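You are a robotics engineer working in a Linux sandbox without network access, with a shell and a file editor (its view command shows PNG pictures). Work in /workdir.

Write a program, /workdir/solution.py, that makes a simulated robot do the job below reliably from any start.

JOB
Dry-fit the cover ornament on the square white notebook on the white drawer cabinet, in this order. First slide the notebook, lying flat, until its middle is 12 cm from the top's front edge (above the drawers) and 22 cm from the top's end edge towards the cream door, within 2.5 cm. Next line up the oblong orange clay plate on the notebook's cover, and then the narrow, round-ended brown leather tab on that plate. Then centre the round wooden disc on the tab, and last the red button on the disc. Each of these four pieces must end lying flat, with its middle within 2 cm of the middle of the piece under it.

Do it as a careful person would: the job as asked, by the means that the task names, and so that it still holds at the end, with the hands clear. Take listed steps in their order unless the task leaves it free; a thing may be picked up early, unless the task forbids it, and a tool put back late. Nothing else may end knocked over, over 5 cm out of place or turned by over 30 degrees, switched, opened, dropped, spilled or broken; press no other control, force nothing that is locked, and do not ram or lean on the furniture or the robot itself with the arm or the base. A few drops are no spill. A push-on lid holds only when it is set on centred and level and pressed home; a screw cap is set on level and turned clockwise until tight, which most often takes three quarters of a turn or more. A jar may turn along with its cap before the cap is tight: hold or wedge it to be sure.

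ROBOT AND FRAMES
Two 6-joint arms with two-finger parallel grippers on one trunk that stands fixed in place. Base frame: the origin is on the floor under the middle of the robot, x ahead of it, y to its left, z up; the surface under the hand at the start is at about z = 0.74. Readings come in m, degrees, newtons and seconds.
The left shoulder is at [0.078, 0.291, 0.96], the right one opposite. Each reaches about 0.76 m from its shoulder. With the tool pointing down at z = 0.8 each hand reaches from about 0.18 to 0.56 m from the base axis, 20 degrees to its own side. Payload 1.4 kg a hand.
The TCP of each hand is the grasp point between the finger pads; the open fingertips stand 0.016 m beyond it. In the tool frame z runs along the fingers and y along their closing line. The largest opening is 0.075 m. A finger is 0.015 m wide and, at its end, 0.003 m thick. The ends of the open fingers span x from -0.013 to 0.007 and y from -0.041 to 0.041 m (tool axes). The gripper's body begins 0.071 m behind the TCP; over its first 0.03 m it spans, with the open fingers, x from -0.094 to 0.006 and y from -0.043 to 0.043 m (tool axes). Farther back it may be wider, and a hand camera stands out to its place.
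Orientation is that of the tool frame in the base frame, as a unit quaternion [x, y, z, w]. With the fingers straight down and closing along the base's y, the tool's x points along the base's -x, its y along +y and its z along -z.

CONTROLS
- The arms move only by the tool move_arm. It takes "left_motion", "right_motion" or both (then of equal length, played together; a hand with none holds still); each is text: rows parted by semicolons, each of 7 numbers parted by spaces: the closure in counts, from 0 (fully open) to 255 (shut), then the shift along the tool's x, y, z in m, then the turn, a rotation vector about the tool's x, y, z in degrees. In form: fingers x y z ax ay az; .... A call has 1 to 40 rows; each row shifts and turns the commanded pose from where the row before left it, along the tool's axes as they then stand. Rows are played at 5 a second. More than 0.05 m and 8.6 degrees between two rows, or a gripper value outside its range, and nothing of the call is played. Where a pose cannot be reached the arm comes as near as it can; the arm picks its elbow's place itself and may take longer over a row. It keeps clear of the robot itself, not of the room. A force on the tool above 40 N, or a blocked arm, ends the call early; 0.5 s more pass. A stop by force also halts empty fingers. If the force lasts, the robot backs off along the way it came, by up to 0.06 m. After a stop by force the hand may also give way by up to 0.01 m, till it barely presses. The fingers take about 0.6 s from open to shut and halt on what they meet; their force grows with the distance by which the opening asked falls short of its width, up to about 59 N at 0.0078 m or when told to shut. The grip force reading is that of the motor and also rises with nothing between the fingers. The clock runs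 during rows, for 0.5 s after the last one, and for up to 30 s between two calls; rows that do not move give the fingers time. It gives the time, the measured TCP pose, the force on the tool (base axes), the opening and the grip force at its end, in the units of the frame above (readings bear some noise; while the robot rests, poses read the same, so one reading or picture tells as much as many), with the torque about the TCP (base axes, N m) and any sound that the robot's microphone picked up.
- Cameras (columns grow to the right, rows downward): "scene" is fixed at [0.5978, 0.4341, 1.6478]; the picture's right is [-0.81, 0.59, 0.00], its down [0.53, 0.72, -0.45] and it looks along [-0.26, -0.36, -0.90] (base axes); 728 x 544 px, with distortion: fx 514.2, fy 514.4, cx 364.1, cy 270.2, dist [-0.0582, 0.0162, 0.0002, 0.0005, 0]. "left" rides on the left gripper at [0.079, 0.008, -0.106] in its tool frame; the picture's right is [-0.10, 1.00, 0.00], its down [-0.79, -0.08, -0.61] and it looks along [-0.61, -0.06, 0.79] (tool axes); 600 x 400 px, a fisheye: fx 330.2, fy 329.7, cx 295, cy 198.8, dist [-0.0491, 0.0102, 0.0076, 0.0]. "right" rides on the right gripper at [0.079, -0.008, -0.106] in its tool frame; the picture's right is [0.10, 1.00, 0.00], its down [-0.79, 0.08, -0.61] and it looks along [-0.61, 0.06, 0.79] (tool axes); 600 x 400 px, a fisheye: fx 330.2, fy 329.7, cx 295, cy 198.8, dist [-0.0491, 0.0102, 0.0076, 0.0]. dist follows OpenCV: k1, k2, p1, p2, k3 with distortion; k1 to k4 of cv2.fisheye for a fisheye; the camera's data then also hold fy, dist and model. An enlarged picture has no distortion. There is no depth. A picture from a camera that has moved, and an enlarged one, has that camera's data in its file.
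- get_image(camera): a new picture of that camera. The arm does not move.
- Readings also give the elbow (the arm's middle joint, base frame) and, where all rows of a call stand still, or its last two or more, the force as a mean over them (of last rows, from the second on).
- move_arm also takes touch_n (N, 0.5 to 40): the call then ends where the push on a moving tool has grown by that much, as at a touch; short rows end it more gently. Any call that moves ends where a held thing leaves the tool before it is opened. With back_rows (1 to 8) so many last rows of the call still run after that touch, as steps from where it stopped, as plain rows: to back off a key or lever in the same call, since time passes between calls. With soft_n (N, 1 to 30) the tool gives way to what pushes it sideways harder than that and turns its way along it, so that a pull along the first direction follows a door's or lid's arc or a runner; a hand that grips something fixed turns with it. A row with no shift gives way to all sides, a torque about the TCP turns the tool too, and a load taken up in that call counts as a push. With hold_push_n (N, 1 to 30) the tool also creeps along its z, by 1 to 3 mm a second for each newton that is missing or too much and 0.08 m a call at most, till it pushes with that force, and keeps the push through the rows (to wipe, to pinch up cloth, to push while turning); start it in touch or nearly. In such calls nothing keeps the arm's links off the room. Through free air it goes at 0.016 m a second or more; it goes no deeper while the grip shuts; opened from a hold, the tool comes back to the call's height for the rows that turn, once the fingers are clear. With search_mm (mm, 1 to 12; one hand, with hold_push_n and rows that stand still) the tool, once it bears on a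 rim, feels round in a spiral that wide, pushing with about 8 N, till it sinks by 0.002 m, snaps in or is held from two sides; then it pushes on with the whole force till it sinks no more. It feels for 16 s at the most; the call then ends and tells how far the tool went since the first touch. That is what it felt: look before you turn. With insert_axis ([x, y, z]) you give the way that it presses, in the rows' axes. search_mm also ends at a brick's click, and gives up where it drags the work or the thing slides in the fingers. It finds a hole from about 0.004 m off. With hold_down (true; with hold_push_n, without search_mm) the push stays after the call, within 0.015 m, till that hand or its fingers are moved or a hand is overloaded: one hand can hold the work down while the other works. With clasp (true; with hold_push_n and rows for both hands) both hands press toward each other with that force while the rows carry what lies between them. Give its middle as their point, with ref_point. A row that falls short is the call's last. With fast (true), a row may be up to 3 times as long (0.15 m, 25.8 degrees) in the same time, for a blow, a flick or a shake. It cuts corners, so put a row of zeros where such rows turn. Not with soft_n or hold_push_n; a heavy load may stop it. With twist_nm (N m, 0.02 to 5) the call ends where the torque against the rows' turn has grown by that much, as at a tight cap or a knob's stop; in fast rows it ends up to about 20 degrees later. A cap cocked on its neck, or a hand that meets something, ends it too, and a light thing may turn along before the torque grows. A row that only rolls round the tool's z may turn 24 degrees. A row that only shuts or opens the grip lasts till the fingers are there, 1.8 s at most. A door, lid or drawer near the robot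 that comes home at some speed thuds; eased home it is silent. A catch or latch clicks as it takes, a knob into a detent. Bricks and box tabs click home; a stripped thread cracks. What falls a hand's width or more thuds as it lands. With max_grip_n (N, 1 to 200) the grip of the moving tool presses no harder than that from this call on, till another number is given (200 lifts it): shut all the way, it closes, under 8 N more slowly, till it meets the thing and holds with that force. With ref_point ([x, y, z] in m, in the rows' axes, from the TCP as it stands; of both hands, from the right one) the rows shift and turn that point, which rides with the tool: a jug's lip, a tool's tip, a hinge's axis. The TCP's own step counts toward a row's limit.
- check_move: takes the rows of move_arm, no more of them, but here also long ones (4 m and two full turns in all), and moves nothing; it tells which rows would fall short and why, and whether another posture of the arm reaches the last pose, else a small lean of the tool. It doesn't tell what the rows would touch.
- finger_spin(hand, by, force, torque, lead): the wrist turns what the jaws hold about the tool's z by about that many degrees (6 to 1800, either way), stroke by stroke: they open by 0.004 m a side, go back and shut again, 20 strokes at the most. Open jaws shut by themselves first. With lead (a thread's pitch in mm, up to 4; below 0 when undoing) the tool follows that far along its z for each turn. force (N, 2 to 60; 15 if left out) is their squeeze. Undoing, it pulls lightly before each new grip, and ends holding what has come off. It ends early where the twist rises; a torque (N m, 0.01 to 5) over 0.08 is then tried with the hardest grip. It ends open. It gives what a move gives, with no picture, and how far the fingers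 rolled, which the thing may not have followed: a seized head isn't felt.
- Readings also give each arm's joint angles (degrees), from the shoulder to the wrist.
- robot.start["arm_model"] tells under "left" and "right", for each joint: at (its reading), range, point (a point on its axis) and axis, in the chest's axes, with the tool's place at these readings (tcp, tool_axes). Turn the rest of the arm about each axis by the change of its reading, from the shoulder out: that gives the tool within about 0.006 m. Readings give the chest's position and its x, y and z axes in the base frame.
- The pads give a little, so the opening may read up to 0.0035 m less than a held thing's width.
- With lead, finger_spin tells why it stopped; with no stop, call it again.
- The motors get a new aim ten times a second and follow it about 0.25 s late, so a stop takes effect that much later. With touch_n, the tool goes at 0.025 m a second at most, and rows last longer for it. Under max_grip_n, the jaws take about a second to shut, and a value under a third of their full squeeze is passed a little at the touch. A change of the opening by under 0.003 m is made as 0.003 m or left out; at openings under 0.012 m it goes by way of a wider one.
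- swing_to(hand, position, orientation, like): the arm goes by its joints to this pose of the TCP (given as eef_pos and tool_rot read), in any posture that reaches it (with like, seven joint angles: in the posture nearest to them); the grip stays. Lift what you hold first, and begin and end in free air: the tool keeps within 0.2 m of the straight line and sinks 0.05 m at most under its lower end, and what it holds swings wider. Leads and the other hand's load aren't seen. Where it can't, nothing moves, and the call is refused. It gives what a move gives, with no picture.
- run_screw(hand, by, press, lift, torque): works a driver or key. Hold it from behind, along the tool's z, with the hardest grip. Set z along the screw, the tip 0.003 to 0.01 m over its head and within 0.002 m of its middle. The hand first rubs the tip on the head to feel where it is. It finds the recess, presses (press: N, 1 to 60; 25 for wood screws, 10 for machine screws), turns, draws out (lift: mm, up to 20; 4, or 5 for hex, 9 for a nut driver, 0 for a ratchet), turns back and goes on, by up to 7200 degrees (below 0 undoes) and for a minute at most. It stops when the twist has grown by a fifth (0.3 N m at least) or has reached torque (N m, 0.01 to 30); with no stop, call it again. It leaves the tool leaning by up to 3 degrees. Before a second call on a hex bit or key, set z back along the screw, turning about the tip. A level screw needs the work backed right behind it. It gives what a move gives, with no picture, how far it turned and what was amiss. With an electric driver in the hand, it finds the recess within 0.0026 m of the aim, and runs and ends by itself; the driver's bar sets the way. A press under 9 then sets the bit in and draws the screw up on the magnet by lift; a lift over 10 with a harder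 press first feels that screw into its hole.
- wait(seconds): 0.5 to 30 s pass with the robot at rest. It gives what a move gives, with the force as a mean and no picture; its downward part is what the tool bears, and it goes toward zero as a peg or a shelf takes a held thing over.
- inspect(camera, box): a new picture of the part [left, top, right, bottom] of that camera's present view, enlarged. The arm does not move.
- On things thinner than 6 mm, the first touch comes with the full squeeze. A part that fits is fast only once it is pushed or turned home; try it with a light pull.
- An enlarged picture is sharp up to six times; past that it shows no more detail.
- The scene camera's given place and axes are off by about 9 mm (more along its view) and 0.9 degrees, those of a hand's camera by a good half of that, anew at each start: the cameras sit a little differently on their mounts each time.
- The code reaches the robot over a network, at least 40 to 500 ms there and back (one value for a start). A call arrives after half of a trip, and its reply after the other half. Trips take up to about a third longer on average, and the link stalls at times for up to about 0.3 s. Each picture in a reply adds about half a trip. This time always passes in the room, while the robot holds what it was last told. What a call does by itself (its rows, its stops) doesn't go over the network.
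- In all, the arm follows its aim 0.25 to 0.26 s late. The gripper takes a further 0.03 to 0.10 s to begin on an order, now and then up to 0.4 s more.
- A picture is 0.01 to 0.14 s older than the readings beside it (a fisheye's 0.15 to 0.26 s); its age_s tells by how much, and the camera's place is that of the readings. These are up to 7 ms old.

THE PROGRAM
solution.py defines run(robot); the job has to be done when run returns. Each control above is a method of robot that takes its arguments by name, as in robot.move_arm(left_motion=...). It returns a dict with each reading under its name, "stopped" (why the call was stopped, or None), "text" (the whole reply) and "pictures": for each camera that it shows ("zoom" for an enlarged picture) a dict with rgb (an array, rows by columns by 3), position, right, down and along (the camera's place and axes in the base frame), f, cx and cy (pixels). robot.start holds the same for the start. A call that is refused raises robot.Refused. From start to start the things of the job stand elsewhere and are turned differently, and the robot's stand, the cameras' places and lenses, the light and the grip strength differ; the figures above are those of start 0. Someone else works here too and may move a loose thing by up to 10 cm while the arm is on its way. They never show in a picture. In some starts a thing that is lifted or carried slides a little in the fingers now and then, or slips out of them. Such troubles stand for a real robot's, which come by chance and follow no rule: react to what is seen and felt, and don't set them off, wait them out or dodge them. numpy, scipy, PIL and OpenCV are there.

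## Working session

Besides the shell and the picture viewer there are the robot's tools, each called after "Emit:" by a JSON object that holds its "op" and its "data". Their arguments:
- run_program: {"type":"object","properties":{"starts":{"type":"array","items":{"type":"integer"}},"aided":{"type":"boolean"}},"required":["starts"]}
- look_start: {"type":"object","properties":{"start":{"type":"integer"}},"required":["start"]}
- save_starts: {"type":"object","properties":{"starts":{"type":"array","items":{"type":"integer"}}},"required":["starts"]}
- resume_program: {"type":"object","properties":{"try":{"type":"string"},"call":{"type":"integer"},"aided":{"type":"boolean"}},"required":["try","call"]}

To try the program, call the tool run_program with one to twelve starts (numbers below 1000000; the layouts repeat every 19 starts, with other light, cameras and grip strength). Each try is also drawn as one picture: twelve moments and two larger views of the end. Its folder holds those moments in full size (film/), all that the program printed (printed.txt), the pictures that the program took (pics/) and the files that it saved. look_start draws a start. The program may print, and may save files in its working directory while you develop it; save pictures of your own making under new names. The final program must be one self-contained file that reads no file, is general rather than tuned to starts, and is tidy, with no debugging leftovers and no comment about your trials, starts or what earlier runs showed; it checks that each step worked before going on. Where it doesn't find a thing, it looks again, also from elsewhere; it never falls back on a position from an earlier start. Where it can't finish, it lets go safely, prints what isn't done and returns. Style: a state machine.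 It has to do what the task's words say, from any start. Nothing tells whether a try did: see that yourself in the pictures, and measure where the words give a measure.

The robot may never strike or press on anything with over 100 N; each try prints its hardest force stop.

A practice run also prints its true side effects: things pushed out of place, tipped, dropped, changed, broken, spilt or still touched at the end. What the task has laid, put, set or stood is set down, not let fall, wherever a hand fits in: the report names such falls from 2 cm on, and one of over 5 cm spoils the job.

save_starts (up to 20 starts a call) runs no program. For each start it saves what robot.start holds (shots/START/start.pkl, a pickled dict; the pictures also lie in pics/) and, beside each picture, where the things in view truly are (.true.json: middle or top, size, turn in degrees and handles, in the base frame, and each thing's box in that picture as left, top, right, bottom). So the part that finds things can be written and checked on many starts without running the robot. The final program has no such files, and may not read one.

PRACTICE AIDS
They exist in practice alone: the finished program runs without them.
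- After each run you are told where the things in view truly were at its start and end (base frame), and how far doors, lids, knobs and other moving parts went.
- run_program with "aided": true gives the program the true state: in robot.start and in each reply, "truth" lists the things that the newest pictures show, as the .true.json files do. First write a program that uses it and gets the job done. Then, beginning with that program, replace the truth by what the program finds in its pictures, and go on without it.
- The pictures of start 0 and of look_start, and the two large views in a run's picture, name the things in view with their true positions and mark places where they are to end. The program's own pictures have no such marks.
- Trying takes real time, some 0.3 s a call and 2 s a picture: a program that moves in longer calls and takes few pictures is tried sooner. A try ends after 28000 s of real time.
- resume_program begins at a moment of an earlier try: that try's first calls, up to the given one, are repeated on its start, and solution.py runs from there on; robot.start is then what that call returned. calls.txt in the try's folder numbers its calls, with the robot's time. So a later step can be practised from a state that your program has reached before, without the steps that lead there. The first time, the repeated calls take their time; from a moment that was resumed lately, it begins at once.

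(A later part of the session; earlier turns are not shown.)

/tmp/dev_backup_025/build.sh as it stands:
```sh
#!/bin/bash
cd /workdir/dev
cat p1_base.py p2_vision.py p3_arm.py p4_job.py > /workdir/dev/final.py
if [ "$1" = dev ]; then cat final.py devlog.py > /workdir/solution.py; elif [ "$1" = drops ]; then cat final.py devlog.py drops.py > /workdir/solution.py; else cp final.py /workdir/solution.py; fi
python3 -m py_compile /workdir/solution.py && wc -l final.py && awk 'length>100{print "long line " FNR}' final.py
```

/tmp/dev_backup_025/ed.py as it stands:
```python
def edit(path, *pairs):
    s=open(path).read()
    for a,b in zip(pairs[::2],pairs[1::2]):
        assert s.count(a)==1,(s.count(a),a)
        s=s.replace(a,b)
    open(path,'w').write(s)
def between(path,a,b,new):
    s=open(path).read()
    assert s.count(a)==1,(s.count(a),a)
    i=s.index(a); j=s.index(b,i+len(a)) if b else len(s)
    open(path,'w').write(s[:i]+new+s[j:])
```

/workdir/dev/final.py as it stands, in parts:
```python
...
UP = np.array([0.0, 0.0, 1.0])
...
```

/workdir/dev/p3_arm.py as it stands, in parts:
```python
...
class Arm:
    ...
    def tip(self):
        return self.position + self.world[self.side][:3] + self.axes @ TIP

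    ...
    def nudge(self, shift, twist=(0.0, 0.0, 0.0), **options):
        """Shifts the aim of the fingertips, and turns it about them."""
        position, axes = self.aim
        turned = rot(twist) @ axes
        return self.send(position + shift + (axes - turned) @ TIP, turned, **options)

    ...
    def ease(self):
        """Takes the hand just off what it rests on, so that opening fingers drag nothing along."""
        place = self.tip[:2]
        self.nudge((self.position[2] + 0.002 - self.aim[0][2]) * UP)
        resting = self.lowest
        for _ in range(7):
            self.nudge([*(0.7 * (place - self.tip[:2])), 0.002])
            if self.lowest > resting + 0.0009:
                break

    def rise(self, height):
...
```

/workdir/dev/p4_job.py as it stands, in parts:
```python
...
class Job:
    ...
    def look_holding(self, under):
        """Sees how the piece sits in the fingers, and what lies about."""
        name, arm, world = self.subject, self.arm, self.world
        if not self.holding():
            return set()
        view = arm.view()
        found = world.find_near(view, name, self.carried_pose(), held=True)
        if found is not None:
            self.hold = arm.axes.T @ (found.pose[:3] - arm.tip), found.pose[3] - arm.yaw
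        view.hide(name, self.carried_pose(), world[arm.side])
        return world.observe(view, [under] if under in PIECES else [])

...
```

```bash
cd /workdir/dev; for r in 028_start22 028_start27 029_start30; do echo $r; grep -B2 -A0 -hE 'ease<release|release<place' ../runs/$r/dev.txt | grep -v '^--' | awk '!s[$0]++' | sed -E 's/^ +//; s/\] \[[^]]*\] gap/] gap/' | cut -c1-140; done
```

```text
028_start22
mv 122 r nudge<lower<place tip [417.   61.2 760.5] lag [ 1.8 -1.6  4.2] gap 49.2 F [-0.2, -0.6, 1.3]
mv 123 r nudge<lower<place tip [416.4  61.4 760.2] lag [ 1.2 -1.4  6.9] gap 49.2 F [-4.3, -4.2, 1.5]
mv 124 r nudge<ease<release tip [417.6  62.3 765.1] lag [ 2.4 -0.6  2.9] gap 49.2 F [-5.9, -5.0, -1.3]
mv 125 r nudge<ease<release tip [417.6  61.8 765.4] lag [ 3.2 -0.5  1.2] gap 49.2 F [-2.9, -2.2, -0.2]
mv 126 r nudge<ease<release tip [416.7  61.7 764.4] lag [ 3.2 -0.2 -1.8] gap 49.2 F [2.4, 2.1, 0.6]
mv 127 r nudge<ease<release tip [413.7  59.4 761.8] lag [ 0.6 -2.2 -6.4] gap 49.2 F [-4.9, -4.1, -1.1]
mv 128 r nudge<ease<release tip [416.7  61.4 768.4] lag [ 1.6 -1.7 -1.8] gap 49.2 F [-4.3, -3.9, -0.7]
mv 129 r set_gap<release<place tip [416.8  61.7 769.6] lag [ 1.6 -1.4 -0.6] gap 61.6 F [-4.6, -3.7, 0.0]
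mv 170 r nudge<lower<place tip [415.7  62.1 768.3] lag [3.8 0.9 9.6] gap 31.2 F [0.7, -0.6, 2.2]
mv 171 r nudge<lower<place tip [416.2  61.7 767.7] lag [ 4.3  0.5 12. ] gap 31.2 F [1.8, 1.8, 4.8]
mv 172 r nudge<ease<release tip [414.1  61.1 770.2] lag [ 2.3 -0.1  0.5] gap 31.2 F [-4.7, -4.8, 0.3]
mv 173 r nudge<ease<release tip [415.7  62.5 773.7] lag [2.4 0.8 2. ] gap 31.2 F [-3.5, -4.7, 0.6]
mv 174 r set_gap<release<place tip [416.   62.7 773.8] lag [2.7 1.  2.1] gap 43.2 F [-0.5, -0.5, 0.8]
mv 222 r nudge<lower<place tip [416.6  61.  771.7] lag [1.4 1.7 4.7] gap 50.8 F [2.6, 3.0, 2.5]
mv 223 r nudge<lower<place tip [416.4  61.3 771.6] lag [1.2 1.9 7.6] gap 50.8 F [1.8, 2.9, 3.3]
mv 224 r nudge<ease<release tip [416.7  61.3 772.4] lag [ 1.5  1.9 -1.2] gap 50.8 F [1.6, 0.8, 0.8]
mv 225 r nudge<ease<release tip [416.6  61.4 772.6] lag [ 1.6  2.  -3. ] gap 50.8 F [1.4, 2.1, -0.7]
mv 226 r nudge<ease<release tip [416.2  61.4 772.8] lag [ 1.3  2.1 -4.8] gap 50.8 F [3.5, 5.0, 0.0]
mv 227 r nudge<ease<release tip [415.1  60.9 772.9] lag [ 0.1  1.8 -6.7] gap 50.8 F [0.4, -0.2, -0.5]
mv 228 r nudge<ease<release tip [413.8  58.4 772.7] lag [-2.  -0.8 -8.9] gap 50.8 F [0.1, 0.3, -1.9]
mv 229 r nudge<ease<release tip [414.7  59.4 776.7] lag [-2.8 -1.8 -6.9] gap 50.8 F [-0.8, -1.4, -1.2]
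mv 230 r set_gap<release<place tip [414.6  60.4 777.8] lag [-2.9 -0.8 -5.8] gap 62.8 F [-3.4, -3.2, -0.2]
mv 275 l nudge<lower<place tip [415.7  59.5 777.2] lag [1.2 1.6 9.5] gap 28.8 F [-5.4, 3.2, 3.4]
mv 276 l nudge<lower<place tip [415.7  59.5 777.1] lag [ 1.2  1.6 12.4] gap 28.8 F [-5.7, 5.1, 4.1]
mv 277 l nudge<ease<release tip [414.8  59.8 780.4] lag [0.5 1.9 1.3] gap 28.8 F [-4.4, 3.4, -0.1]
mv 278 l nudge<ease<release tip [414.1  60.3 780.8] lag [-0.7  2.6 -0.3] gap 28.8 F [-3.2, 2.7, 0.2]
mv 279 l nudge<ease<release tip [416.5  58.6 785.3] lag [0.5 1.6 2.2] gap 28.8 F [-3.1, 2.7, 0.3]
mv 280 l set_gap<release<place tip [417.2  58.3 786. ] lag [1.2 1.3 2.9] gap 40.8 F [-3.6, 2.0, 1.0]
028_start27
mv 106 r nudge<lower<place tip [412.5  11.4 759.6] lag [2.9 1.2 8.5] gap 49.4 F [4.0, 2.4, 3.5]
mv 107 r nudge<lower<place tip [412.4  11.5 759.4] lag [ 2.8  1.3 11.3] gap 49.4 F [-0.3, 0.4, 3.6]
mv 108 r nudge<ease<release tip [410.5   9.6 760.7] lag [ 1.  -0.5 -0.7] gap 49.4 F [-0.9, -0.7, 0.9]
mv 109 r nudge<ease<release tip [412.3  11.1 765.5] lag [ 1.4 -0.4  2.1] gap 49.4 F [-5.3, -4.4, 0.2]
mv 110 r set_gap<release<place tip [413.1  10.7 765.8] lag [ 2.2 -0.8  2.4] gap 61.4 F [-3.3, -1.8, 0.1]
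mv 150 r nudge<lower<place tip [414.1  12.8 766.8] lag [3.2 1.1 8.9] gap 31.2 F [-5.1, -3.6, 1.8]
mv 151 r nudge<lower<place tip [414.3  13.1 766.6] lag [ 3.3  1.4 11.7] gap 31.2 F [0.6, 0.9, 4.5]
mv 152 r nudge<ease<release tip [413.2  11.8 770.1] lag [2.3 0.2 1.5] gap 31.2 F [2.6, 1.0, -0.9]
mv 153 r nudge<ease<release tip [413.7  12.7 773.7] lag [2.  0.2 3.1] gap 31.2 F [-4.6, -3.6, -0.4]
mv 154 r set_gap<release<place tip [414.1  12.6 773.9] lag [2.4 0.1 3.3] gap 43.2 F [-2.1, -1.6, -1.0]
mv 199 r nudge<lower<place tip [416.3  17.1 772.3] lag [1.8 3.4 9.5] gap 50.8 F [-0.5, -0.5, 2.5]
mv 200 r nudge<lower<place tip [417.5  17.8 771.6] lag [ 2.9  4.1 11.8] gap 50.8 F [-1.1, -0.4, 3.5]
mv 201 r nudge<ease<release tip [415.8  17.1 772.7] lag [ 1.3  3.4 -0.9] gap 50.8 F [-0.9, -0.5, -1.4]
mv 202 r nudge<ease<release tip [414.5  15.5 772.6] lag [-1.1  1.5 -2.9] gap 50.8 F [-1.3, -1.5, -1.7]
mv 203 r nudge<ease<release tip [416.9  16.5 776.4] lag [-0.8  0.9 -1.1] gap 50.8 F [-1.7, -2.2, 0.4]
mv 204 r set_gap<release<place tip [417.1  16.3 776.5] lag [-0.6  0.7 -1. ] gap 62.8 F [-1.6, -1.4, -0.1]
mv 253 l nudge<lower<place tip [414.9  14.7 776.8] lag [ 1.5 -0.2  9.8] gap 28.8 F [2.4, -1.5, 3.4]
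mv 254 l nudge<lower<place tip [414.8  14.4 776.4] lag [ 1.4 -0.5 12.4] gap 28.8 F [4.2, -2.0, 6.9]
mv 255 l nudge<ease<release tip [411.6  16.7 777.8] lag [-1.6  1.7 -0.6] gap 28.8 F [-1.9, 2.1, -1.0]
mv 256 l nudge<ease<release tip [415.   14.3 783.6] lag [-0.6  1.   3.2] gap 28.8 F [-4.9, 4.2, 0.2]
mv 257 l set_gap<release<place tip [415.5  13.9 784.6] lag [-0.1  0.6  4.2] gap 40.8 F [-3.9, 3.6, 0.6]
029_start30
mv 144 r nudge<lower<place tip [408.2   7.  760.8] lag [ 1.1  0.6 19. ] gap 49.5 F [-1.8, -0.9, 7.0]
mv 145 r nudge<lower<place tip [408.2   7.2 760.7] lag [ 1.1  0.8 21.9] gap 49.5 F [-1.1, -1.0, 6.9]
mv 146 r nudge<ease<release tip [406.7   5.8 763.1] lag [-0.3 -0.5  0.4] gap 49.5 F [-4.6, -3.4, -0.4]
mv 147 r nudge<ease<release tip [409.1   7.7 767.3] lag [0.9 0.3 2.6] gap 49.5 F [-4.2, -5.6, 0.1]
mv 148 r set_gap<release<place tip [409.1   7.7 767.8] lag [0.9 0.4 3.1] gap 61.5 F [-5.5, -4.9, 0.5]
mv 187 r nudge<lower<place tip [410.4   8.5 768.4] lag [2.1 3.5 8.5] gap 31.2 F [-0.9, -1.0, 2.1]
mv 188 r nudge<lower<place tip [410.6   8.3 768.1] lag [ 2.3  3.3 11.2] gap 31.2 F [1.7, -0.1, 2.8]
mv 189 r nudge<ease<release tip [407.7   5.9 768.7] lag [-0.4  1.  -1.4] gap 31.2 F [-1.1, -0.4, -0.5]
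mv 190 r nudge<ease<release tip [409.7   7.7 773.9] lag [-0.5  1.1  1.8] gap 31.2 F [-5.1, -4.5, 0.4]
mv 191 r set_gap<release<place tip [410.1   8.1 775.6] lag [-0.1  1.5  3.5] gap 43.2 F [-3.4, -3.5, 1.6]
mv 252 r nudge<lower<place tip [409.3   8.1 770.1] lag [1.1 1.8 7. ] gap 48.9 F [3.3, 1.6, 2.6]
mv 253 r nudge<lower<place tip [409.3   8.1 770. ] lag [1.1 1.8 9.9] gap 48.9 F [4.6, 2.6, 4.0]
mv 254 r nudge<ease<release tip [408.7   7.2 770.7] lag [ 0.5  1.  -1.3] gap 48.9 F [0.3, -0.4, -0.5]
mv 255 r nudge<ease<release tip [406.3   5.3 771. ] lag [-2.2 -1.4 -3. ] gap 48.9 F [-7.7, -6.5, -0.9]
mv 256 r nudge<ease<release tip [409.7   8.2 777.7] lag [-1.1 -0.6  1.7] gap 48.9 F [-2.9, -4.0, 0.2]
mv 257 r set_gap<release<place tip [409.7   8.8 778.2] lag [-1.  -0.1  2.2] gap 60.9 F [-4.1, -3.5, -0.2]
mv 304 l nudge<lower<place tip [412.8   6.2 775.9] lag [ 4.1 -1.9  8.5] gap 28.8 F [4.4, -2.7, 3.2]
mv 305 l nudge<lower<place tip [412.7   6.5 775.6] lag [ 4.  -1.7 11.2] gap 28.8 F [1.2, -0.2, 3.6]
mv 306 l nudge<ease<release tip [410.9   8.1 777.2] lag [ 2.3 -0.1 -0.4] gap 28.8 F [-2.1, 2.1, 0.2]
mv 307 l nudge<ease<release tip [411.1   7.9 779.7] lag [1.2 0.8 0.1] gap 28.8 F [-4.7, 3.2, 0.0]
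mv 308 l set_gap<release<place tip [411.1   7.6 779.8] lag [1.2 0.5 0.2] gap 40.8 F [-2.0, 3.3, -0.3]
```

```bash
cd /workdir/dev; python3 - <<'E'
from ed import *
edit('p3_arm.py',
'''        place = self.tip[:2]
        self.nudge((self.position[2] + 0.002 - self.aim[0][2]) * UP)
        resting = self.lowest
        for _ in range(7):
            self.nudge([*(0.7 * (place - self.tip[:2])), 0.002])
            if self.lowest > resting + 0.0009:
                break
''','''        place, resting = self.tip[:2], self.lowest
        self.nudge((self.position[2] + 0.002 - self.aim[0][2]) * UP)
        for _ in range(7):
            if self.lowest > resting + 0.0014:
                break
            self.nudge([*(0.5 * (place - self.tip[:2])), 0.002])
''')
edit('p4_job.py',
'''        if found is not None:
            self.hold =''','''        if found is not None and found.pose[2] < arm.lowest + 0.004:  # it can't have slid upwards
            self.hold =''')
E
./build.sh dev
```

```text
1522 final.py
```

Emit:
{"op": "run_program", "data": {"starts": [34,35,36,37,38,39]}}

```text
start 34: the program ran to its end; ended at 486 s after 260 calls; force stops 0; side effects: none; picture: runs/030_start34/film.png
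truly, at the start (base frame, m): notebook middle [0.53, 0.04, 0.75], turned 180.0 degrees; side cabinet top top [0.512, -0.2, 0.74], turned -90.0 degrees; polymer clay slab middle [0.346, -0.181, 0.744], turned 180.0 degrees; stiff leather tab middle [0.378, -0.29, 0.741], turned 180.0 degrees; wooden magnet blank middle [0.539, -0.293, 0.744], turned -98.0 degrees; coat button middle [0.372, 0.152, 0.742], turned -70.0 degrees; typewriter a key middle [0.408, -0.367, 0.772], slid to -0.0 (shut 0.0, open 0.003); typewriter z key middle [0.389, -0.373, 0.766], slid to -0.0 (shut 0.0, open 0.003); typewriter q key middle [0.423, -0.367, 0.778], slid to -0.0 (shut 0.0, open 0.003); typewriter s key middle [0.403, -0.379, 0.772], slid to -0.0 (shut 0.0, open 0.003); typewriter w key middle [0.419, -0.378, 0.778], slid to -0.0 (shut 0.0, open 0.003); typewriter x key middle [0.385, -0.385, 0.766], slid to -0.0 (shut 0.0, open 0.003); typewriter d key middle [0.398, -0.391, 0.772], slid to -0.0 (shut 0.0, open 0.003); typewriter e key middle [0.414, -0.39, 0.778], slid to -0.0 (shut 0.0, open 0.003); typewriter c key middle [0.38, -0.397, 0.766], slid to -0.0 (shut 0.0, open 0.003); typewriter f key middle [0.393, -0.403, 0.772], slid to -0.0 (shut 0.0, open 0.003)
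truly, at the end (base frame, m): notebook middle [0.414, -0.042, 0.75], turned 178.0 degrees; side cabinet top top [0.512, -0.2, 0.74], turned -90.0 degrees; polymer clay slab middle [0.41, -0.042, 0.764], turned 178.0 degrees; stiff leather tab middle [0.412, -0.04, 0.769], turned 178.0 degrees; wooden magnet blank middle [0.412, -0.038, 0.774], turned -91.0 degrees; coat button middle [0.41, -0.037, 0.781], turned -70.0 degrees; typewriter z key middle [0.389, -0.373, 0.766], slid to -0.0 (shut 0.0, open 0.003); typewriter x key middle [0.385, -0.385, 0.766], slid to -0.0 (shut 0.0, open 0.003); typewriter space bar middle [0.363, -0.404, 0.762], slid to -0.0 (shut 0.0, open 0.003); typewriter a key middle [0.408, -0.367, 0.772], slid to -0.0 (shut 0.0, open 0.003); typewriter c key middle [0.38, -0.397, 0.766], slid to -0.0 (shut 0.0, open 0.003); typewriter s key middle [0.403, -0.379, 0.772], slid to -0.0 (shut 0.0, open 0.003); typewriter d key middle [0.398, -0.391, 0.772], slid to -0.0 (shut 0.0, open 0.003); typewriter v key middle [0.375, -0.409, 0.766], slid to -0.0 (shut 0.0, open 0.003); typewriter f key middle [0.393, -0.403, 0.772], slid to -0.0 (shut 0.0, open 0.003); typewriter q key middle [0.423, -0.367, 0.778], slid to -0.0 (shut 0.0, open 0.003)
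truly, parts that move: typewriter a key slides from 0 (shut) to 3 (open) mm: -0 at the start, -0 to -0 on the way, -0 at the end; typewriter z key slides from 0 (shut) to 3 (open) mm: -0 at the start, -0 to -0 on the way, -0 at the end; typewriter q key slides from 0 (shut) to 3 (open) mm: -0 at the start, -0 to -0 on the way, -0 at the end; typewriter s key slides from 0 (shut) to 3 (open) mm: -0 at the start, -0 to -0 on the way, -0 at the end; typewriter w key slides from 0 (shut) to 3 (open) mm: -0 at the start, -0 to -0 on the way, -0 at the end; typewriter x key slides from 0 (shut) to 3 (open) mm: -0 at the start, -0 to -0 on the way, -0 at the end; typewriter d key slides from 0 (shut) to 3 (open) mm: -0 at the start, -0 to -0 on the way, -0 at the end; typewriter e key slides from 0 (shut) to 3 (open) mm: -0 at the start, -0 to -0 on the way, -0 at the end
Done: the notebook is in its place, with plate, tab, disc and button stacked on it.
sur sli:not sli:not app:pla pla app:tab pla app:dis pla app:but pla fin | calls 260 looks 37

start 35: the program ran to its end; ended at 526 s after 266 calls; force stops 0; side effects: none; picture: runs/030_start35/film.png
truly, at the start (base frame, m): notebook middle [0.53, 0.14, 0.75], turned 180.0 degrees; side cabinet top top [0.512, -0.1, 0.74], turned -90.0 degrees; polymer clay slab middle [0.343, -0.058, 0.744], turned 180.0 degrees; stiff leather tab middle [0.414, -0.189, 0.741], turned 180.0 degrees; wooden magnet blank middle [0.482, -0.116, 0.744], turned 29.0 degrees; coat button middle [0.315, 0.21, 0.742], turned 154.0 degrees; typewriter z key middle [0.389, -0.273, 0.766], slid to -0.0 (shut 0.0, open 0.003); typewriter a key middle [0.408, -0.267, 0.772], slid to -0.0 (shut 0.0, open 0.003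); typewriter q key middle [0.423, -0.267, 0.778], slid to -0.0 (shut 0.0, open 0.003); typewriter s key middle [0.403, -0.279, 0.772], slid to -0.0 (shut 0.0, open 0.003); typewriter x key middle [0.385, -0.285, 0.766], slid to -0.0 (shut 0.0, open 0.003); typewriter w key middle [0.419, -0.278, 0.778], slid to -0.0 (shut 0.0, open 0.003); typewriter d key middle [0.398, -0.291, 0.772], slid to -0.0 (shut 0.0, open 0.003); typewriter c key middle [0.38, -0.297, 0.766], slid to -0.0 (shut 0.0, open 0.003); typewriter e key middle [0.414, -0.29, 0.778], slid to -0.0 (shut 0.0, open 0.003); typewriter space bar middle [0.363, -0.304, 0.762], slid to -0.0 (shut 0.0, open 0.003)
truly, at the end (base frame, m): notebook middle [0.411, 0.056, 0.75], turned 176.0 degrees; side cabinet top top [0.512, -0.1, 0.74], turned -90.0 degrees; polymer clay slab middle [0.409, 0.058, 0.764], turned 177.0 degrees; stiff leather tab middle [0.409, 0.056, 0.769], turned 177.0 degrees; wooden magnet blank middle [0.412, 0.059, 0.774], turned 30.0 degrees; coat button middle [0.412, 0.059, 0.781], turned 149.0 degrees; typewriter m key middle [0.361, -0.345, 0.766], slid to -0.0 (shut 0.0, open 0.003); typewriter n key middle [0.365, -0.333, 0.766], slid to -0.0 (shut 0.0, open 0.003); typewriter k key middle [0.374, -0.35, 0.772], slid to -0.0 (shut 0.0, open 0.003); typewriter l key middle [0.369, -0.362, 0.772], slid to -0.0 (shut 0.0, open 0.003); typewriter j key middle [0.379, -0.338, 0.772], slid to -0.0 (shut 0.0, open 0.003); typewriter b key middle [0.37, -0.321, 0.766], slid to -0.0 (shut 0.0, open 0.003); typewriter space bar middle [0.363, -0.304, 0.762], slid to -0.0 (shut 0.0, open 0.003); typewriter h key middle [0.384, -0.326, 0.772], slid to -0.0 (shut 0.0, open 0.003); typewriter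 o key middle [0.385, -0.361, 0.778], slid to -0.0 (shut 0.0, open 0.003); typewriter i key middle [0.39, -0.35, 0.778], slid to -0.0 (shut 0.0, open 0.003)
truly, parts that move: typewriter z key slides from 0 (shut) to 3 (open) mm: -0 at the start, -0 to -0 on the way, -0 at the end; typewriter a key slides from 0 (shut) to 3 (open) mm: -0 at the start, -0 to -0 on the way, -0 at the end; typewriter q key slides from 0 (shut) to 3 (open) mm: -0 at the start, -0 to -0 on the way, -0 at the end; typewriter s key slides from 0 (shut) to 3 (open) mm: -0 at the start, -0 to -0 on the way, -0 at the end; typewriter x key slides from 0 (shut) to 3 (open) mm: -0 at the start, -0 to -0 on the way, -0 at the end; typewriter w key slides from 0 (shut) to 3 (open) mm: -0 at the start, -0 to -0 on the way, -0 at the end; typewriter d key slides from 0 (shut) to 3 (open) mm: -0 at the start, -0 to -0 on the way, -0 at the end; typewriter c key slides from 0 (shut) to 3 (open) mm: -0 at the start, -0 to -0 on the way, -0 at the end
Done: the notebook is in its place, with plate, tab, disc and button stacked on it.
sur sli:not sli:not app:pla pla app:tab pla app:dis pla app:but pla fin | calls 266 looks 36

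start 36: the program ran to its end; ended at 689 s after 303 calls; force stops 0; side effects: none; picture: runs/030_start36/film.png
truly, at the start (base frame, m): notebook middle [0.53, 0.04, 0.75], turned 180.0 degrees; side cabinet top top [0.512, -0.2, 0.74], turned -90.0 degrees; polymer clay slab middle [0.465, -0.189, 0.744], turned 180.0 degrees; stiff leather tab middle [0.415, -0.272, 0.741], turned 180.0 degrees; wooden magnet blank middle [0.573, -0.163, 0.744], turned 35.0 degrees; coat button middle [0.366, 0.111, 0.742], turned -43.0 degrees; typewriter a key middle [0.408, -0.367, 0.772], slid to -0.0 (shut 0.0, open 0.003); typewriter z key middle [0.389, -0.373, 0.766], slid to -0.0 (shut 0.0, open 0.003); typewriter q key middle [0.423, -0.367, 0.778], slid to -0.0 (shut 0.0, open 0.003); typewriter s key middle [0.403, -0.379, 0.772], slid to -0.0 (shut 0.0, open 0.003); typewriter w key middle [0.419, -0.378, 0.778], slid to -0.0 (shut 0.0, open 0.003); typewriter x key middle [0.385, -0.385, 0.766], slid to -0.0 (shut 0.0, open 0.003); typewriter d key middle [0.398, -0.391, 0.772], slid to -0.0 (shut 0.0, open 0.003); typewriter e key middle [0.414, -0.39, 0.778], slid to -0.0 (shut 0.0, open 0.003); typewriter c key middle [0.38, -0.397, 0.766], slid to -0.0 (shut 0.0, open 0.003); typewriter f key middle [0.393, -0.403, 0.772], slid to -0.0 (shut 0.0, open 0.003)
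truly, at the end (base frame, m): notebook middle [0.415, -0.04, 0.75], turned 174.0 degrees; side cabinet top top [0.512, -0.2, 0.74], turned -90.0 degrees; polymer clay slab middle [0.413, -0.04, 0.764], turned 174.0 degrees; stiff leather tab middle [0.408, -0.043, 0.769], turned 174.0 degrees; wooden magnet blank middle [0.409, -0.042, 0.774], turned 35.0 degrees; coat button middle [0.41, -0.041, 0.781], turned -76.0 degrees; typewriter z key middle [0.389, -0.373, 0.766], slid to -0.0 (shut 0.0, open 0.003); typewriter x key middle [0.385, -0.385, 0.766], slid to -0.0 (shut 0.0, open 0.003); typewriter space bar middle [0.363, -0.404, 0.762], slid to -0.0 (shut 0.0, open 0.003); typewriter c key middle [0.38, -0.397, 0.766], slid to -0.0 (shut 0.0, open 0.003); typewriter a key middle [0.408, -0.367, 0.772], slid to -0.0 (shut 0.0, open 0.003); typewriter s key middle [0.403, -0.379, 0.772], slid to -0.0 (shut 0.0, open 0.003); typewriter d key middle [0.398, -0.391, 0.772], slid to -0.0 (shut 0.0, open 0.003); typewriter v key middle [0.375, -0.409, 0.766], slid to -0.0 (shut 0.0, open 0.003); typewriter f key middle [0.393, -0.403, 0.772], slid to -0.0 (shut 0.0, open 0.003); typewriter b key middle [0.37, -0.421, 0.766], slid to -0.0 (shut 0.0, open 0.003)
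truly, parts that move: typewriter a key slides from 0 (shut) to 3 (open) mm: -0 at the start, -0 to -0 on the way, -0 at the end; typewriter z key slides from 0 (shut) to 3 (open) mm: -0 at the start, -0 to -0 on the way, -0 at the end; typewriter q key slides from 0 (shut) to 3 (open) mm: -0 at the start, -0 to -0 on the way, -0 at the end; typewriter s key slides from 0 (shut) to 3 (open) mm: -0 at the start, -0 to -0 on the way, -0 at the end; typewriter w key slides from 0 (shut) to 3 (open) mm: -0 at the start, -0 to -0 on the way, -0 at the end; typewriter x key slides from 0 (shut) to 3 (open) mm: -0 at the start, -0 to -0 on the way, -0 at the end; typewriter d key slides from 0 (shut) to 3 (open) mm: -0 at the start, -0 to -0 on the way, -0 at the end; typewriter e key slides from 0 (shut) to 3 (open) mm: -0 at the start, -0 to -0 on the way, -0 at the end
Done: the notebook is in its place, with plate, tab, disc and button stacked on it.
sur sli:not sli:not sli:not app:pla pla app:tab pla app:dis pla app:but pla fin | calls 303 looks 41

start 37: the program ran to its end; ended at 728 s after 410 calls; force stops 0; side effects: none; picture: runs/030_start37/film.png
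truly, at the start (base frame, m): notebook middle [0.526, 0.051, 0.75], turned 1.0 degrees; side cabinet top top [0.562, -0.2, 0.74], turned -90.0 degrees; polymer clay slab middle [0.413, -0.222, 0.744], turned 180.0 degrees; stiff leather tab middle [0.392, -0.295, 0.741], turned 180.0 degrees; wooden magnet blank middle [0.525, -0.216, 0.744], turned -145.0 degrees; coat button middle [0.4, 0.114, 0.742], turned 171.0 degrees; typewriter z key middle [0.439, -0.373, 0.766], slid to -0.0 (shut 0.0, open 0.003); typewriter a key middle [0.458, -0.367, 0.772], slid to -0.0 (shut 0.0, open 0.003); typewriter x key middle [0.435, -0.385, 0.766], slid to -0.0 (shut 0.0, open 0.003); typewriter s key middle [0.453, -0.379, 0.772], slid to -0.0 (shut 0.0, open 0.003); typewriter q key middle [0.473, -0.367, 0.778], slid to -0.0 (shut 0.0, open 0.003); typewriter space bar middle [0.413, -0.404, 0.762], slid to -0.0 (shut 0.0, open 0.003); typewriter c key middle [0.43, -0.397, 0.766], slid to -0.0 (shut 0.0, open 0.003); typewriter w key middle [0.469, -0.378, 0.778], slid to -0.0 (shut 0.0, open 0.003); typewriter d key middle [0.448, -0.391, 0.772], slid to -0.0 (shut 0.0, open 0.003); typewriter e key middle [0.464, -0.39, 0.778], slid to -0.0 (shut 0.0, open 0.003)
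truly, at the end (base frame, m): notebook middle [0.472, -0.038, 0.75], turned 4.0 degrees; side cabinet top top [0.562, -0.2, 0.74], turned -90.0 degrees; polymer clay slab middle [0.469, -0.038, 0.764], turned -176.0 degrees; stiff leather tab middle [0.466, -0.039, 0.769], turned -177.0 degrees; wooden magnet blank middle [0.469, -0.037, 0.774], turned -142.0 degrees; coat button middle [0.468, -0.039, 0.781], turned 160.0 degrees; typewriter space bar middle [0.413, -0.404, 0.762], slid to -0.0 (shut 0.0, open 0.003); typewriter z key middle [0.439, -0.373, 0.766], slid to -0.0 (shut 0.0, open 0.003); typewriter x key middle [0.435, -0.385, 0.766], slid to -0.0 (shut 0.0, open 0.003); typewriter c key middle [0.43, -0.397, 0.766], slid to -0.0 (shut 0.0, open 0.003); typewriter v key middle [0.425, -0.409, 0.766], slid to -0.0 (shut 0.0, open 0.003); typewriter b key middle [0.42, -0.421, 0.766], slid to -0.0 (shut 0.0, open 0.003); typewriter s key middle [0.453, -0.379, 0.772], slid to -0.0 (shut 0.0, open 0.003); typewriter d key middle [0.448, -0.391, 0.772], slid to -0.0 (shut 0.0, open 0.003); typewriter a key middle [0.458, -0.367, 0.772], slid to -0.0 (shut 0.0, open 0.003); typewriter f key middle [0.443, -0.403, 0.772], slid to -0.0 (shut 0.0, open 0.003)
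truly, parts that move: typewriter z key slides from 0 (shut) to 3 (open) mm: -0 at the start, -0 to -0 on the way, -0 at the end; typewriter a key slides from 0 (shut) to 3 (open) mm: -0 at the start, -0 to -0 on the way, -0 at the end; typewriter x key slides from 0 (shut) to 3 (open) mm: -0 at the start, -0 to -0 on the way, -0 at the end; typewriter s key slides from 0 (shut) to 3 (open) mm: -0 at the start, -0 to -0 on the way, -0 at the end; typewriter q key slides from 0 (shut) to 3 (open) mm: -0 at the start, -0 to -0 on the way, -0 at the end; typewriter space bar slides from 0 (shut) to 3 (open) mm: -0 at the start, -0 to -0 on the way, -0 at the end; typewriter c key slides from 0 (shut) to 3 (open) mm: -0 at the start, -0 to -0 on the way, -0 at the end; typewriter w key slides from 0 (shut) to 3 (open) mm: -0 at the start, -0 to -0 on the way, -0 at the end
stopped: stopped in row 13 (right hand): the held thing left the tool; the commanded pose
Done: the notebook is in its place, with plate, tab, disc and button stacked on it.
sur sli:not app:pla pla app:tab app:tab pla app:dis pla app:but pla fin | calls 410 looks 68

start 38: the program ran to its end; ended at 592 s after 343 calls; force stops 0; side effects: none; picture: runs/030_start38/film.png
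truly, at the start (base frame, m): notebook middle [0.512, 0.142, 0.75], turned -180.0 degrees; side cabinet top top [0.512, -0.1, 0.74], turned -90.0 degrees; polymer clay slab middle [0.43, -0.127, 0.744], turned 180.0 degrees; stiff leather tab middle [0.446, -0.191, 0.741], turned 180.0 degrees; wooden magnet blank middle [0.589, -0.128, 0.744], turned -160.0 degrees; coat button middle [0.323, 0.236, 0.742], turned 127.0 degrees; typewriter q key middle [0.423, -0.267, 0.778], slid to -0.0 (shut 0.0, open 0.003); typewriter w key middle [0.419, -0.278, 0.778], slid to -0.0 (shut 0.0, open 0.003); typewriter a key middle [0.408, -0.267, 0.772], slid to -0.0 (shut 0.0, open 0.003); typewriter s key middle [0.403, -0.279, 0.772], slid to -0.0 (shut 0.0, open 0.003); typewriter e key middle [0.414, -0.29, 0.778], slid to -0.0 (shut 0.0, open 0.003); typewriter z key middle [0.389, -0.273, 0.766], slid to -0.0 (shut 0.0, open 0.003); typewriter d key middle [0.398, -0.291, 0.772], slid to -0.0 (shut 0.0, open 0.003); typewriter r key middle [0.409, -0.302, 0.778], slid to -0.0 (shut 0.0, open 0.003); typewriter x key middle [0.385, -0.285, 0.766], slid to -0.0 (shut 0.0, open 0.003); note card middle [0.454, -0.341, 0.819], turned -112.0 degrees
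truly, at the end (base frame, m): notebook middle [0.415, 0.056, 0.75], turned 178.0 degrees; side cabinet top top [0.512, -0.1, 0.74], turned -90.0 degrees; polymer clay slab middle [0.411, 0.054, 0.764], turned 178.0 degrees; stiff leather tab middle [0.408, 0.057, 0.769], turned 177.0 degrees; wooden magnet blank middle [0.406, 0.055, 0.774], turned -172.0 degrees; coat button middle [0.405, 0.054, 0.781], turned 121.0 degrees; typewriter m key middle [0.361, -0.345, 0.766], slid to -0.0 (shut 0.0, open 0.003); typewriter n key middle [0.365, -0.333, 0.766], slid to -0.0 (shut 0.0, open 0.003); typewriter k key middle [0.374, -0.35, 0.772], slid to -0.0 (shut 0.0, open 0.003); typewriter l key middle [0.369, -0.362, 0.772], slid to -0.0 (shut 0.0, open 0.003); typewriter j key middle [0.379, -0.338, 0.772], slid to -0.0 (shut 0.0, open 0.003); typewriter b key middle [0.37, -0.321, 0.766], slid to -0.0 (shut 0.0, open 0.003); typewriter space bar middle [0.363, -0.304, 0.762], slid to -0.0 (shut 0.0, open 0.003); typewriter h key middle [0.384, -0.326, 0.772], slid to -0.0 (shut 0.0, open 0.003); typewriter o key middle [0.385, -0.361, 0.778], slid to -0.0 (shut 0.0, open 0.003); typewriter i key middle [0.39, -0.35, 0.778], slid to -0.0 (shut 0.0, open 0.003)
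truly, parts that move: typewriter q key slides from 0 (shut) to 3 (open) mm: -0 at the start, -0 to -0 on the way, -0 at the end; typewriter w key slides from 0 (shut) to 3 (open) mm: -0 at the start, -0 to -0 on the way, -0 at the end; typewriter a key slides from 0 (shut) to 3 (open) mm: -0 at the start, -0 to -0 on the way, -0 at the end; typewriter s key slides from 0 (shut) to 3 (open) mm: -0 at the start, -0 to -0 on the way, -0 at the end; typewriter e key slides from 0 (shut) to 3 (open) mm: -0 at the start, -0 to -0 on the way, -0 at the end; typewriter z key slides from 0 (shut) to 3 (open) mm: -0 at the start, -0 to -0 on the way, -0 at the end; typewriter d key slides from 0 (shut) to 3 (open) mm: -0 at the start, -0 to -0 on the way, -0 at the end; typewriter r key slides from 0 (shut) to 3 (open) mm: -0 at the start, -0 to -0 on the way, -0 at the end
stopped: stopped in row 6 (right hand): the held thing left the tool; the commanded pose 
stopped: stopped in row 16 (right hand): the held thing left the tool; the commanded pose
Done: the notebook is in its place, with plate, tab, disc and button stacked on it.
sur sli:not sli:not app:pla pla app:tab app:tab app:tab pla app:dis pla app:but pla fin | calls 343 looks 45

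start 39: the program ran to its end; ended at 578 s after 294 calls; force stops 0; side effects: none; picture: runs/030_start39/film.png
truly, at the start (base frame, m): notebook middle [0.53, 0.09, 0.75], turned 180.0 degrees; side cabinet top top [0.512, -0.15, 0.74], turned -90.0 degrees; polymer clay slab middle [0.511, -0.189, 0.744], turned 180.0 degrees; stiff leather tab middle [0.398, -0.239, 0.741], turned 180.0 degrees; wooden magnet blank middle [0.545, -0.063, 0.744], turned -95.0 degrees; coat button middle [0.319, 0.154, 0.742], turned -37.0 degrees; typewriter a key middle [0.408, -0.317, 0.772], slid to -0.0 (shut 0.0, open 0.003); typewriter z key middle [0.389, -0.323, 0.766], slid to -0.0 (shut 0.0, open 0.003); typewriter q key middle [0.423, -0.317, 0.778], slid to -0.0 (shut 0.0, open 0.003); typewriter s key middle [0.403, -0.329, 0.772], slid to -0.0 (shut 0.0, open 0.003); typewriter x key middle [0.385, -0.335, 0.766], slid to -0.0 (shut 0.0, open 0.003); typewriter w key middle [0.419, -0.328, 0.778], slid to -0.0 (shut 0.0, open 0.003); typewriter d key middle [0.398, -0.341, 0.772], slid to -0.0 (shut 0.0, open 0.003); typewriter c key middle [0.38, -0.347, 0.766], slid to -0.0 (shut 0.0, open 0.003); typewriter e key middle [0.414, -0.34, 0.778], slid to -0.0 (shut 0.0, open 0.003); typewriter space bar middle [0.363, -0.354, 0.762], slid to -0.0 (shut 0.0, open 0.003)
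truly, at the end (base frame, m): notebook middle [0.415, 0.011, 0.75], turned 177.0 degrees; side cabinet top top [0.512, -0.15, 0.74], turned -90.0 degrees; polymer clay slab middle [0.414, 0.011, 0.764], turned 178.0 degrees; stiff leather tab middle [0.409, 0.009, 0.769], turned 178.0 degrees; wooden magnet blank middle [0.412, 0.01, 0.774], turned -83.0 degrees; coat button middle [0.412, 0.01, 0.781], turned -48.0 degrees; typewriter space bar middle [0.363, -0.354, 0.762], slid to -0.0 (shut 0.0, open 0.003); typewriter v key middle [0.375, -0.359, 0.766], slid to -0.0 (shut 0.0, open 0.003); typewriter c key middle [0.38, -0.347, 0.766], slid to -0.0 (shut 0.0, open 0.003); typewriter b key middle [0.37, -0.371, 0.766], slid to -0.0 (shut 0.0, open 0.003); typewriter x key middle [0.385, -0.335, 0.766], slid to -0.0 (shut 0.0, open 0.003); typewriter n key middle [0.365, -0.383, 0.766], slid to -0.0 (shut 0.0, open 0.003); typewriter g key middle [0.388, -0.364, 0.772], slid to -0.0 (shut 0.0, open 0.003); typewriter f key middle [0.393, -0.353, 0.772], slid to -0.0 (shut 0.0, open 0.003); typewriter h key middle [0.384, -0.376, 0.772], slid to -0.0 (shut 0.0, open 0.003); typewriter z key middle [0.389, -0.323, 0.766], slid to -0.0 (shut 0.0, open 0.003)
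truly, parts that move: typewriter a key slides from 0 (shut) to 3 (open) mm: -0 at the start, -0 to -0 on the way, -0 at the end; typewriter z key slides from 0 (shut) to 3 (open) mm: -0 at the start, -0 to -0 on the way, -0 at the end; typewriter q key slides from 0 (shut) to 3 (open) mm: -0 at the start, -0 to -0 on the way, -0 at the end; typewriter s key slides from 0 (shut) to 3 (open) mm: -0 at the start, -0 to -0 on the way, -0 at the end; typewriter x key slides from 0 (shut) to 3 (open) mm: -0 at the start, -0 to -0 on the way, -0 at the end; typewriter w key slides from 0 (shut) to 3 (open) mm: -0 at the start, -0 to -0 on the way, -0 at the end; typewriter d key slides from 0 (shut) to 3 (open) mm: -0 at the start, -0 to -0 on the way, -0 at the end; typewriter c key slides from 0 (shut) to 3 (open) mm: -0 at the start, -0 to -0 on the way, -0 at the end
Done: the notebook is in its place, with plate, tab, disc and button stacked on it.
sur sli:not sli:not sli:not app:pla pla app:tab pla app:dis pla app:but pla fin | calls 294 looks 38
```

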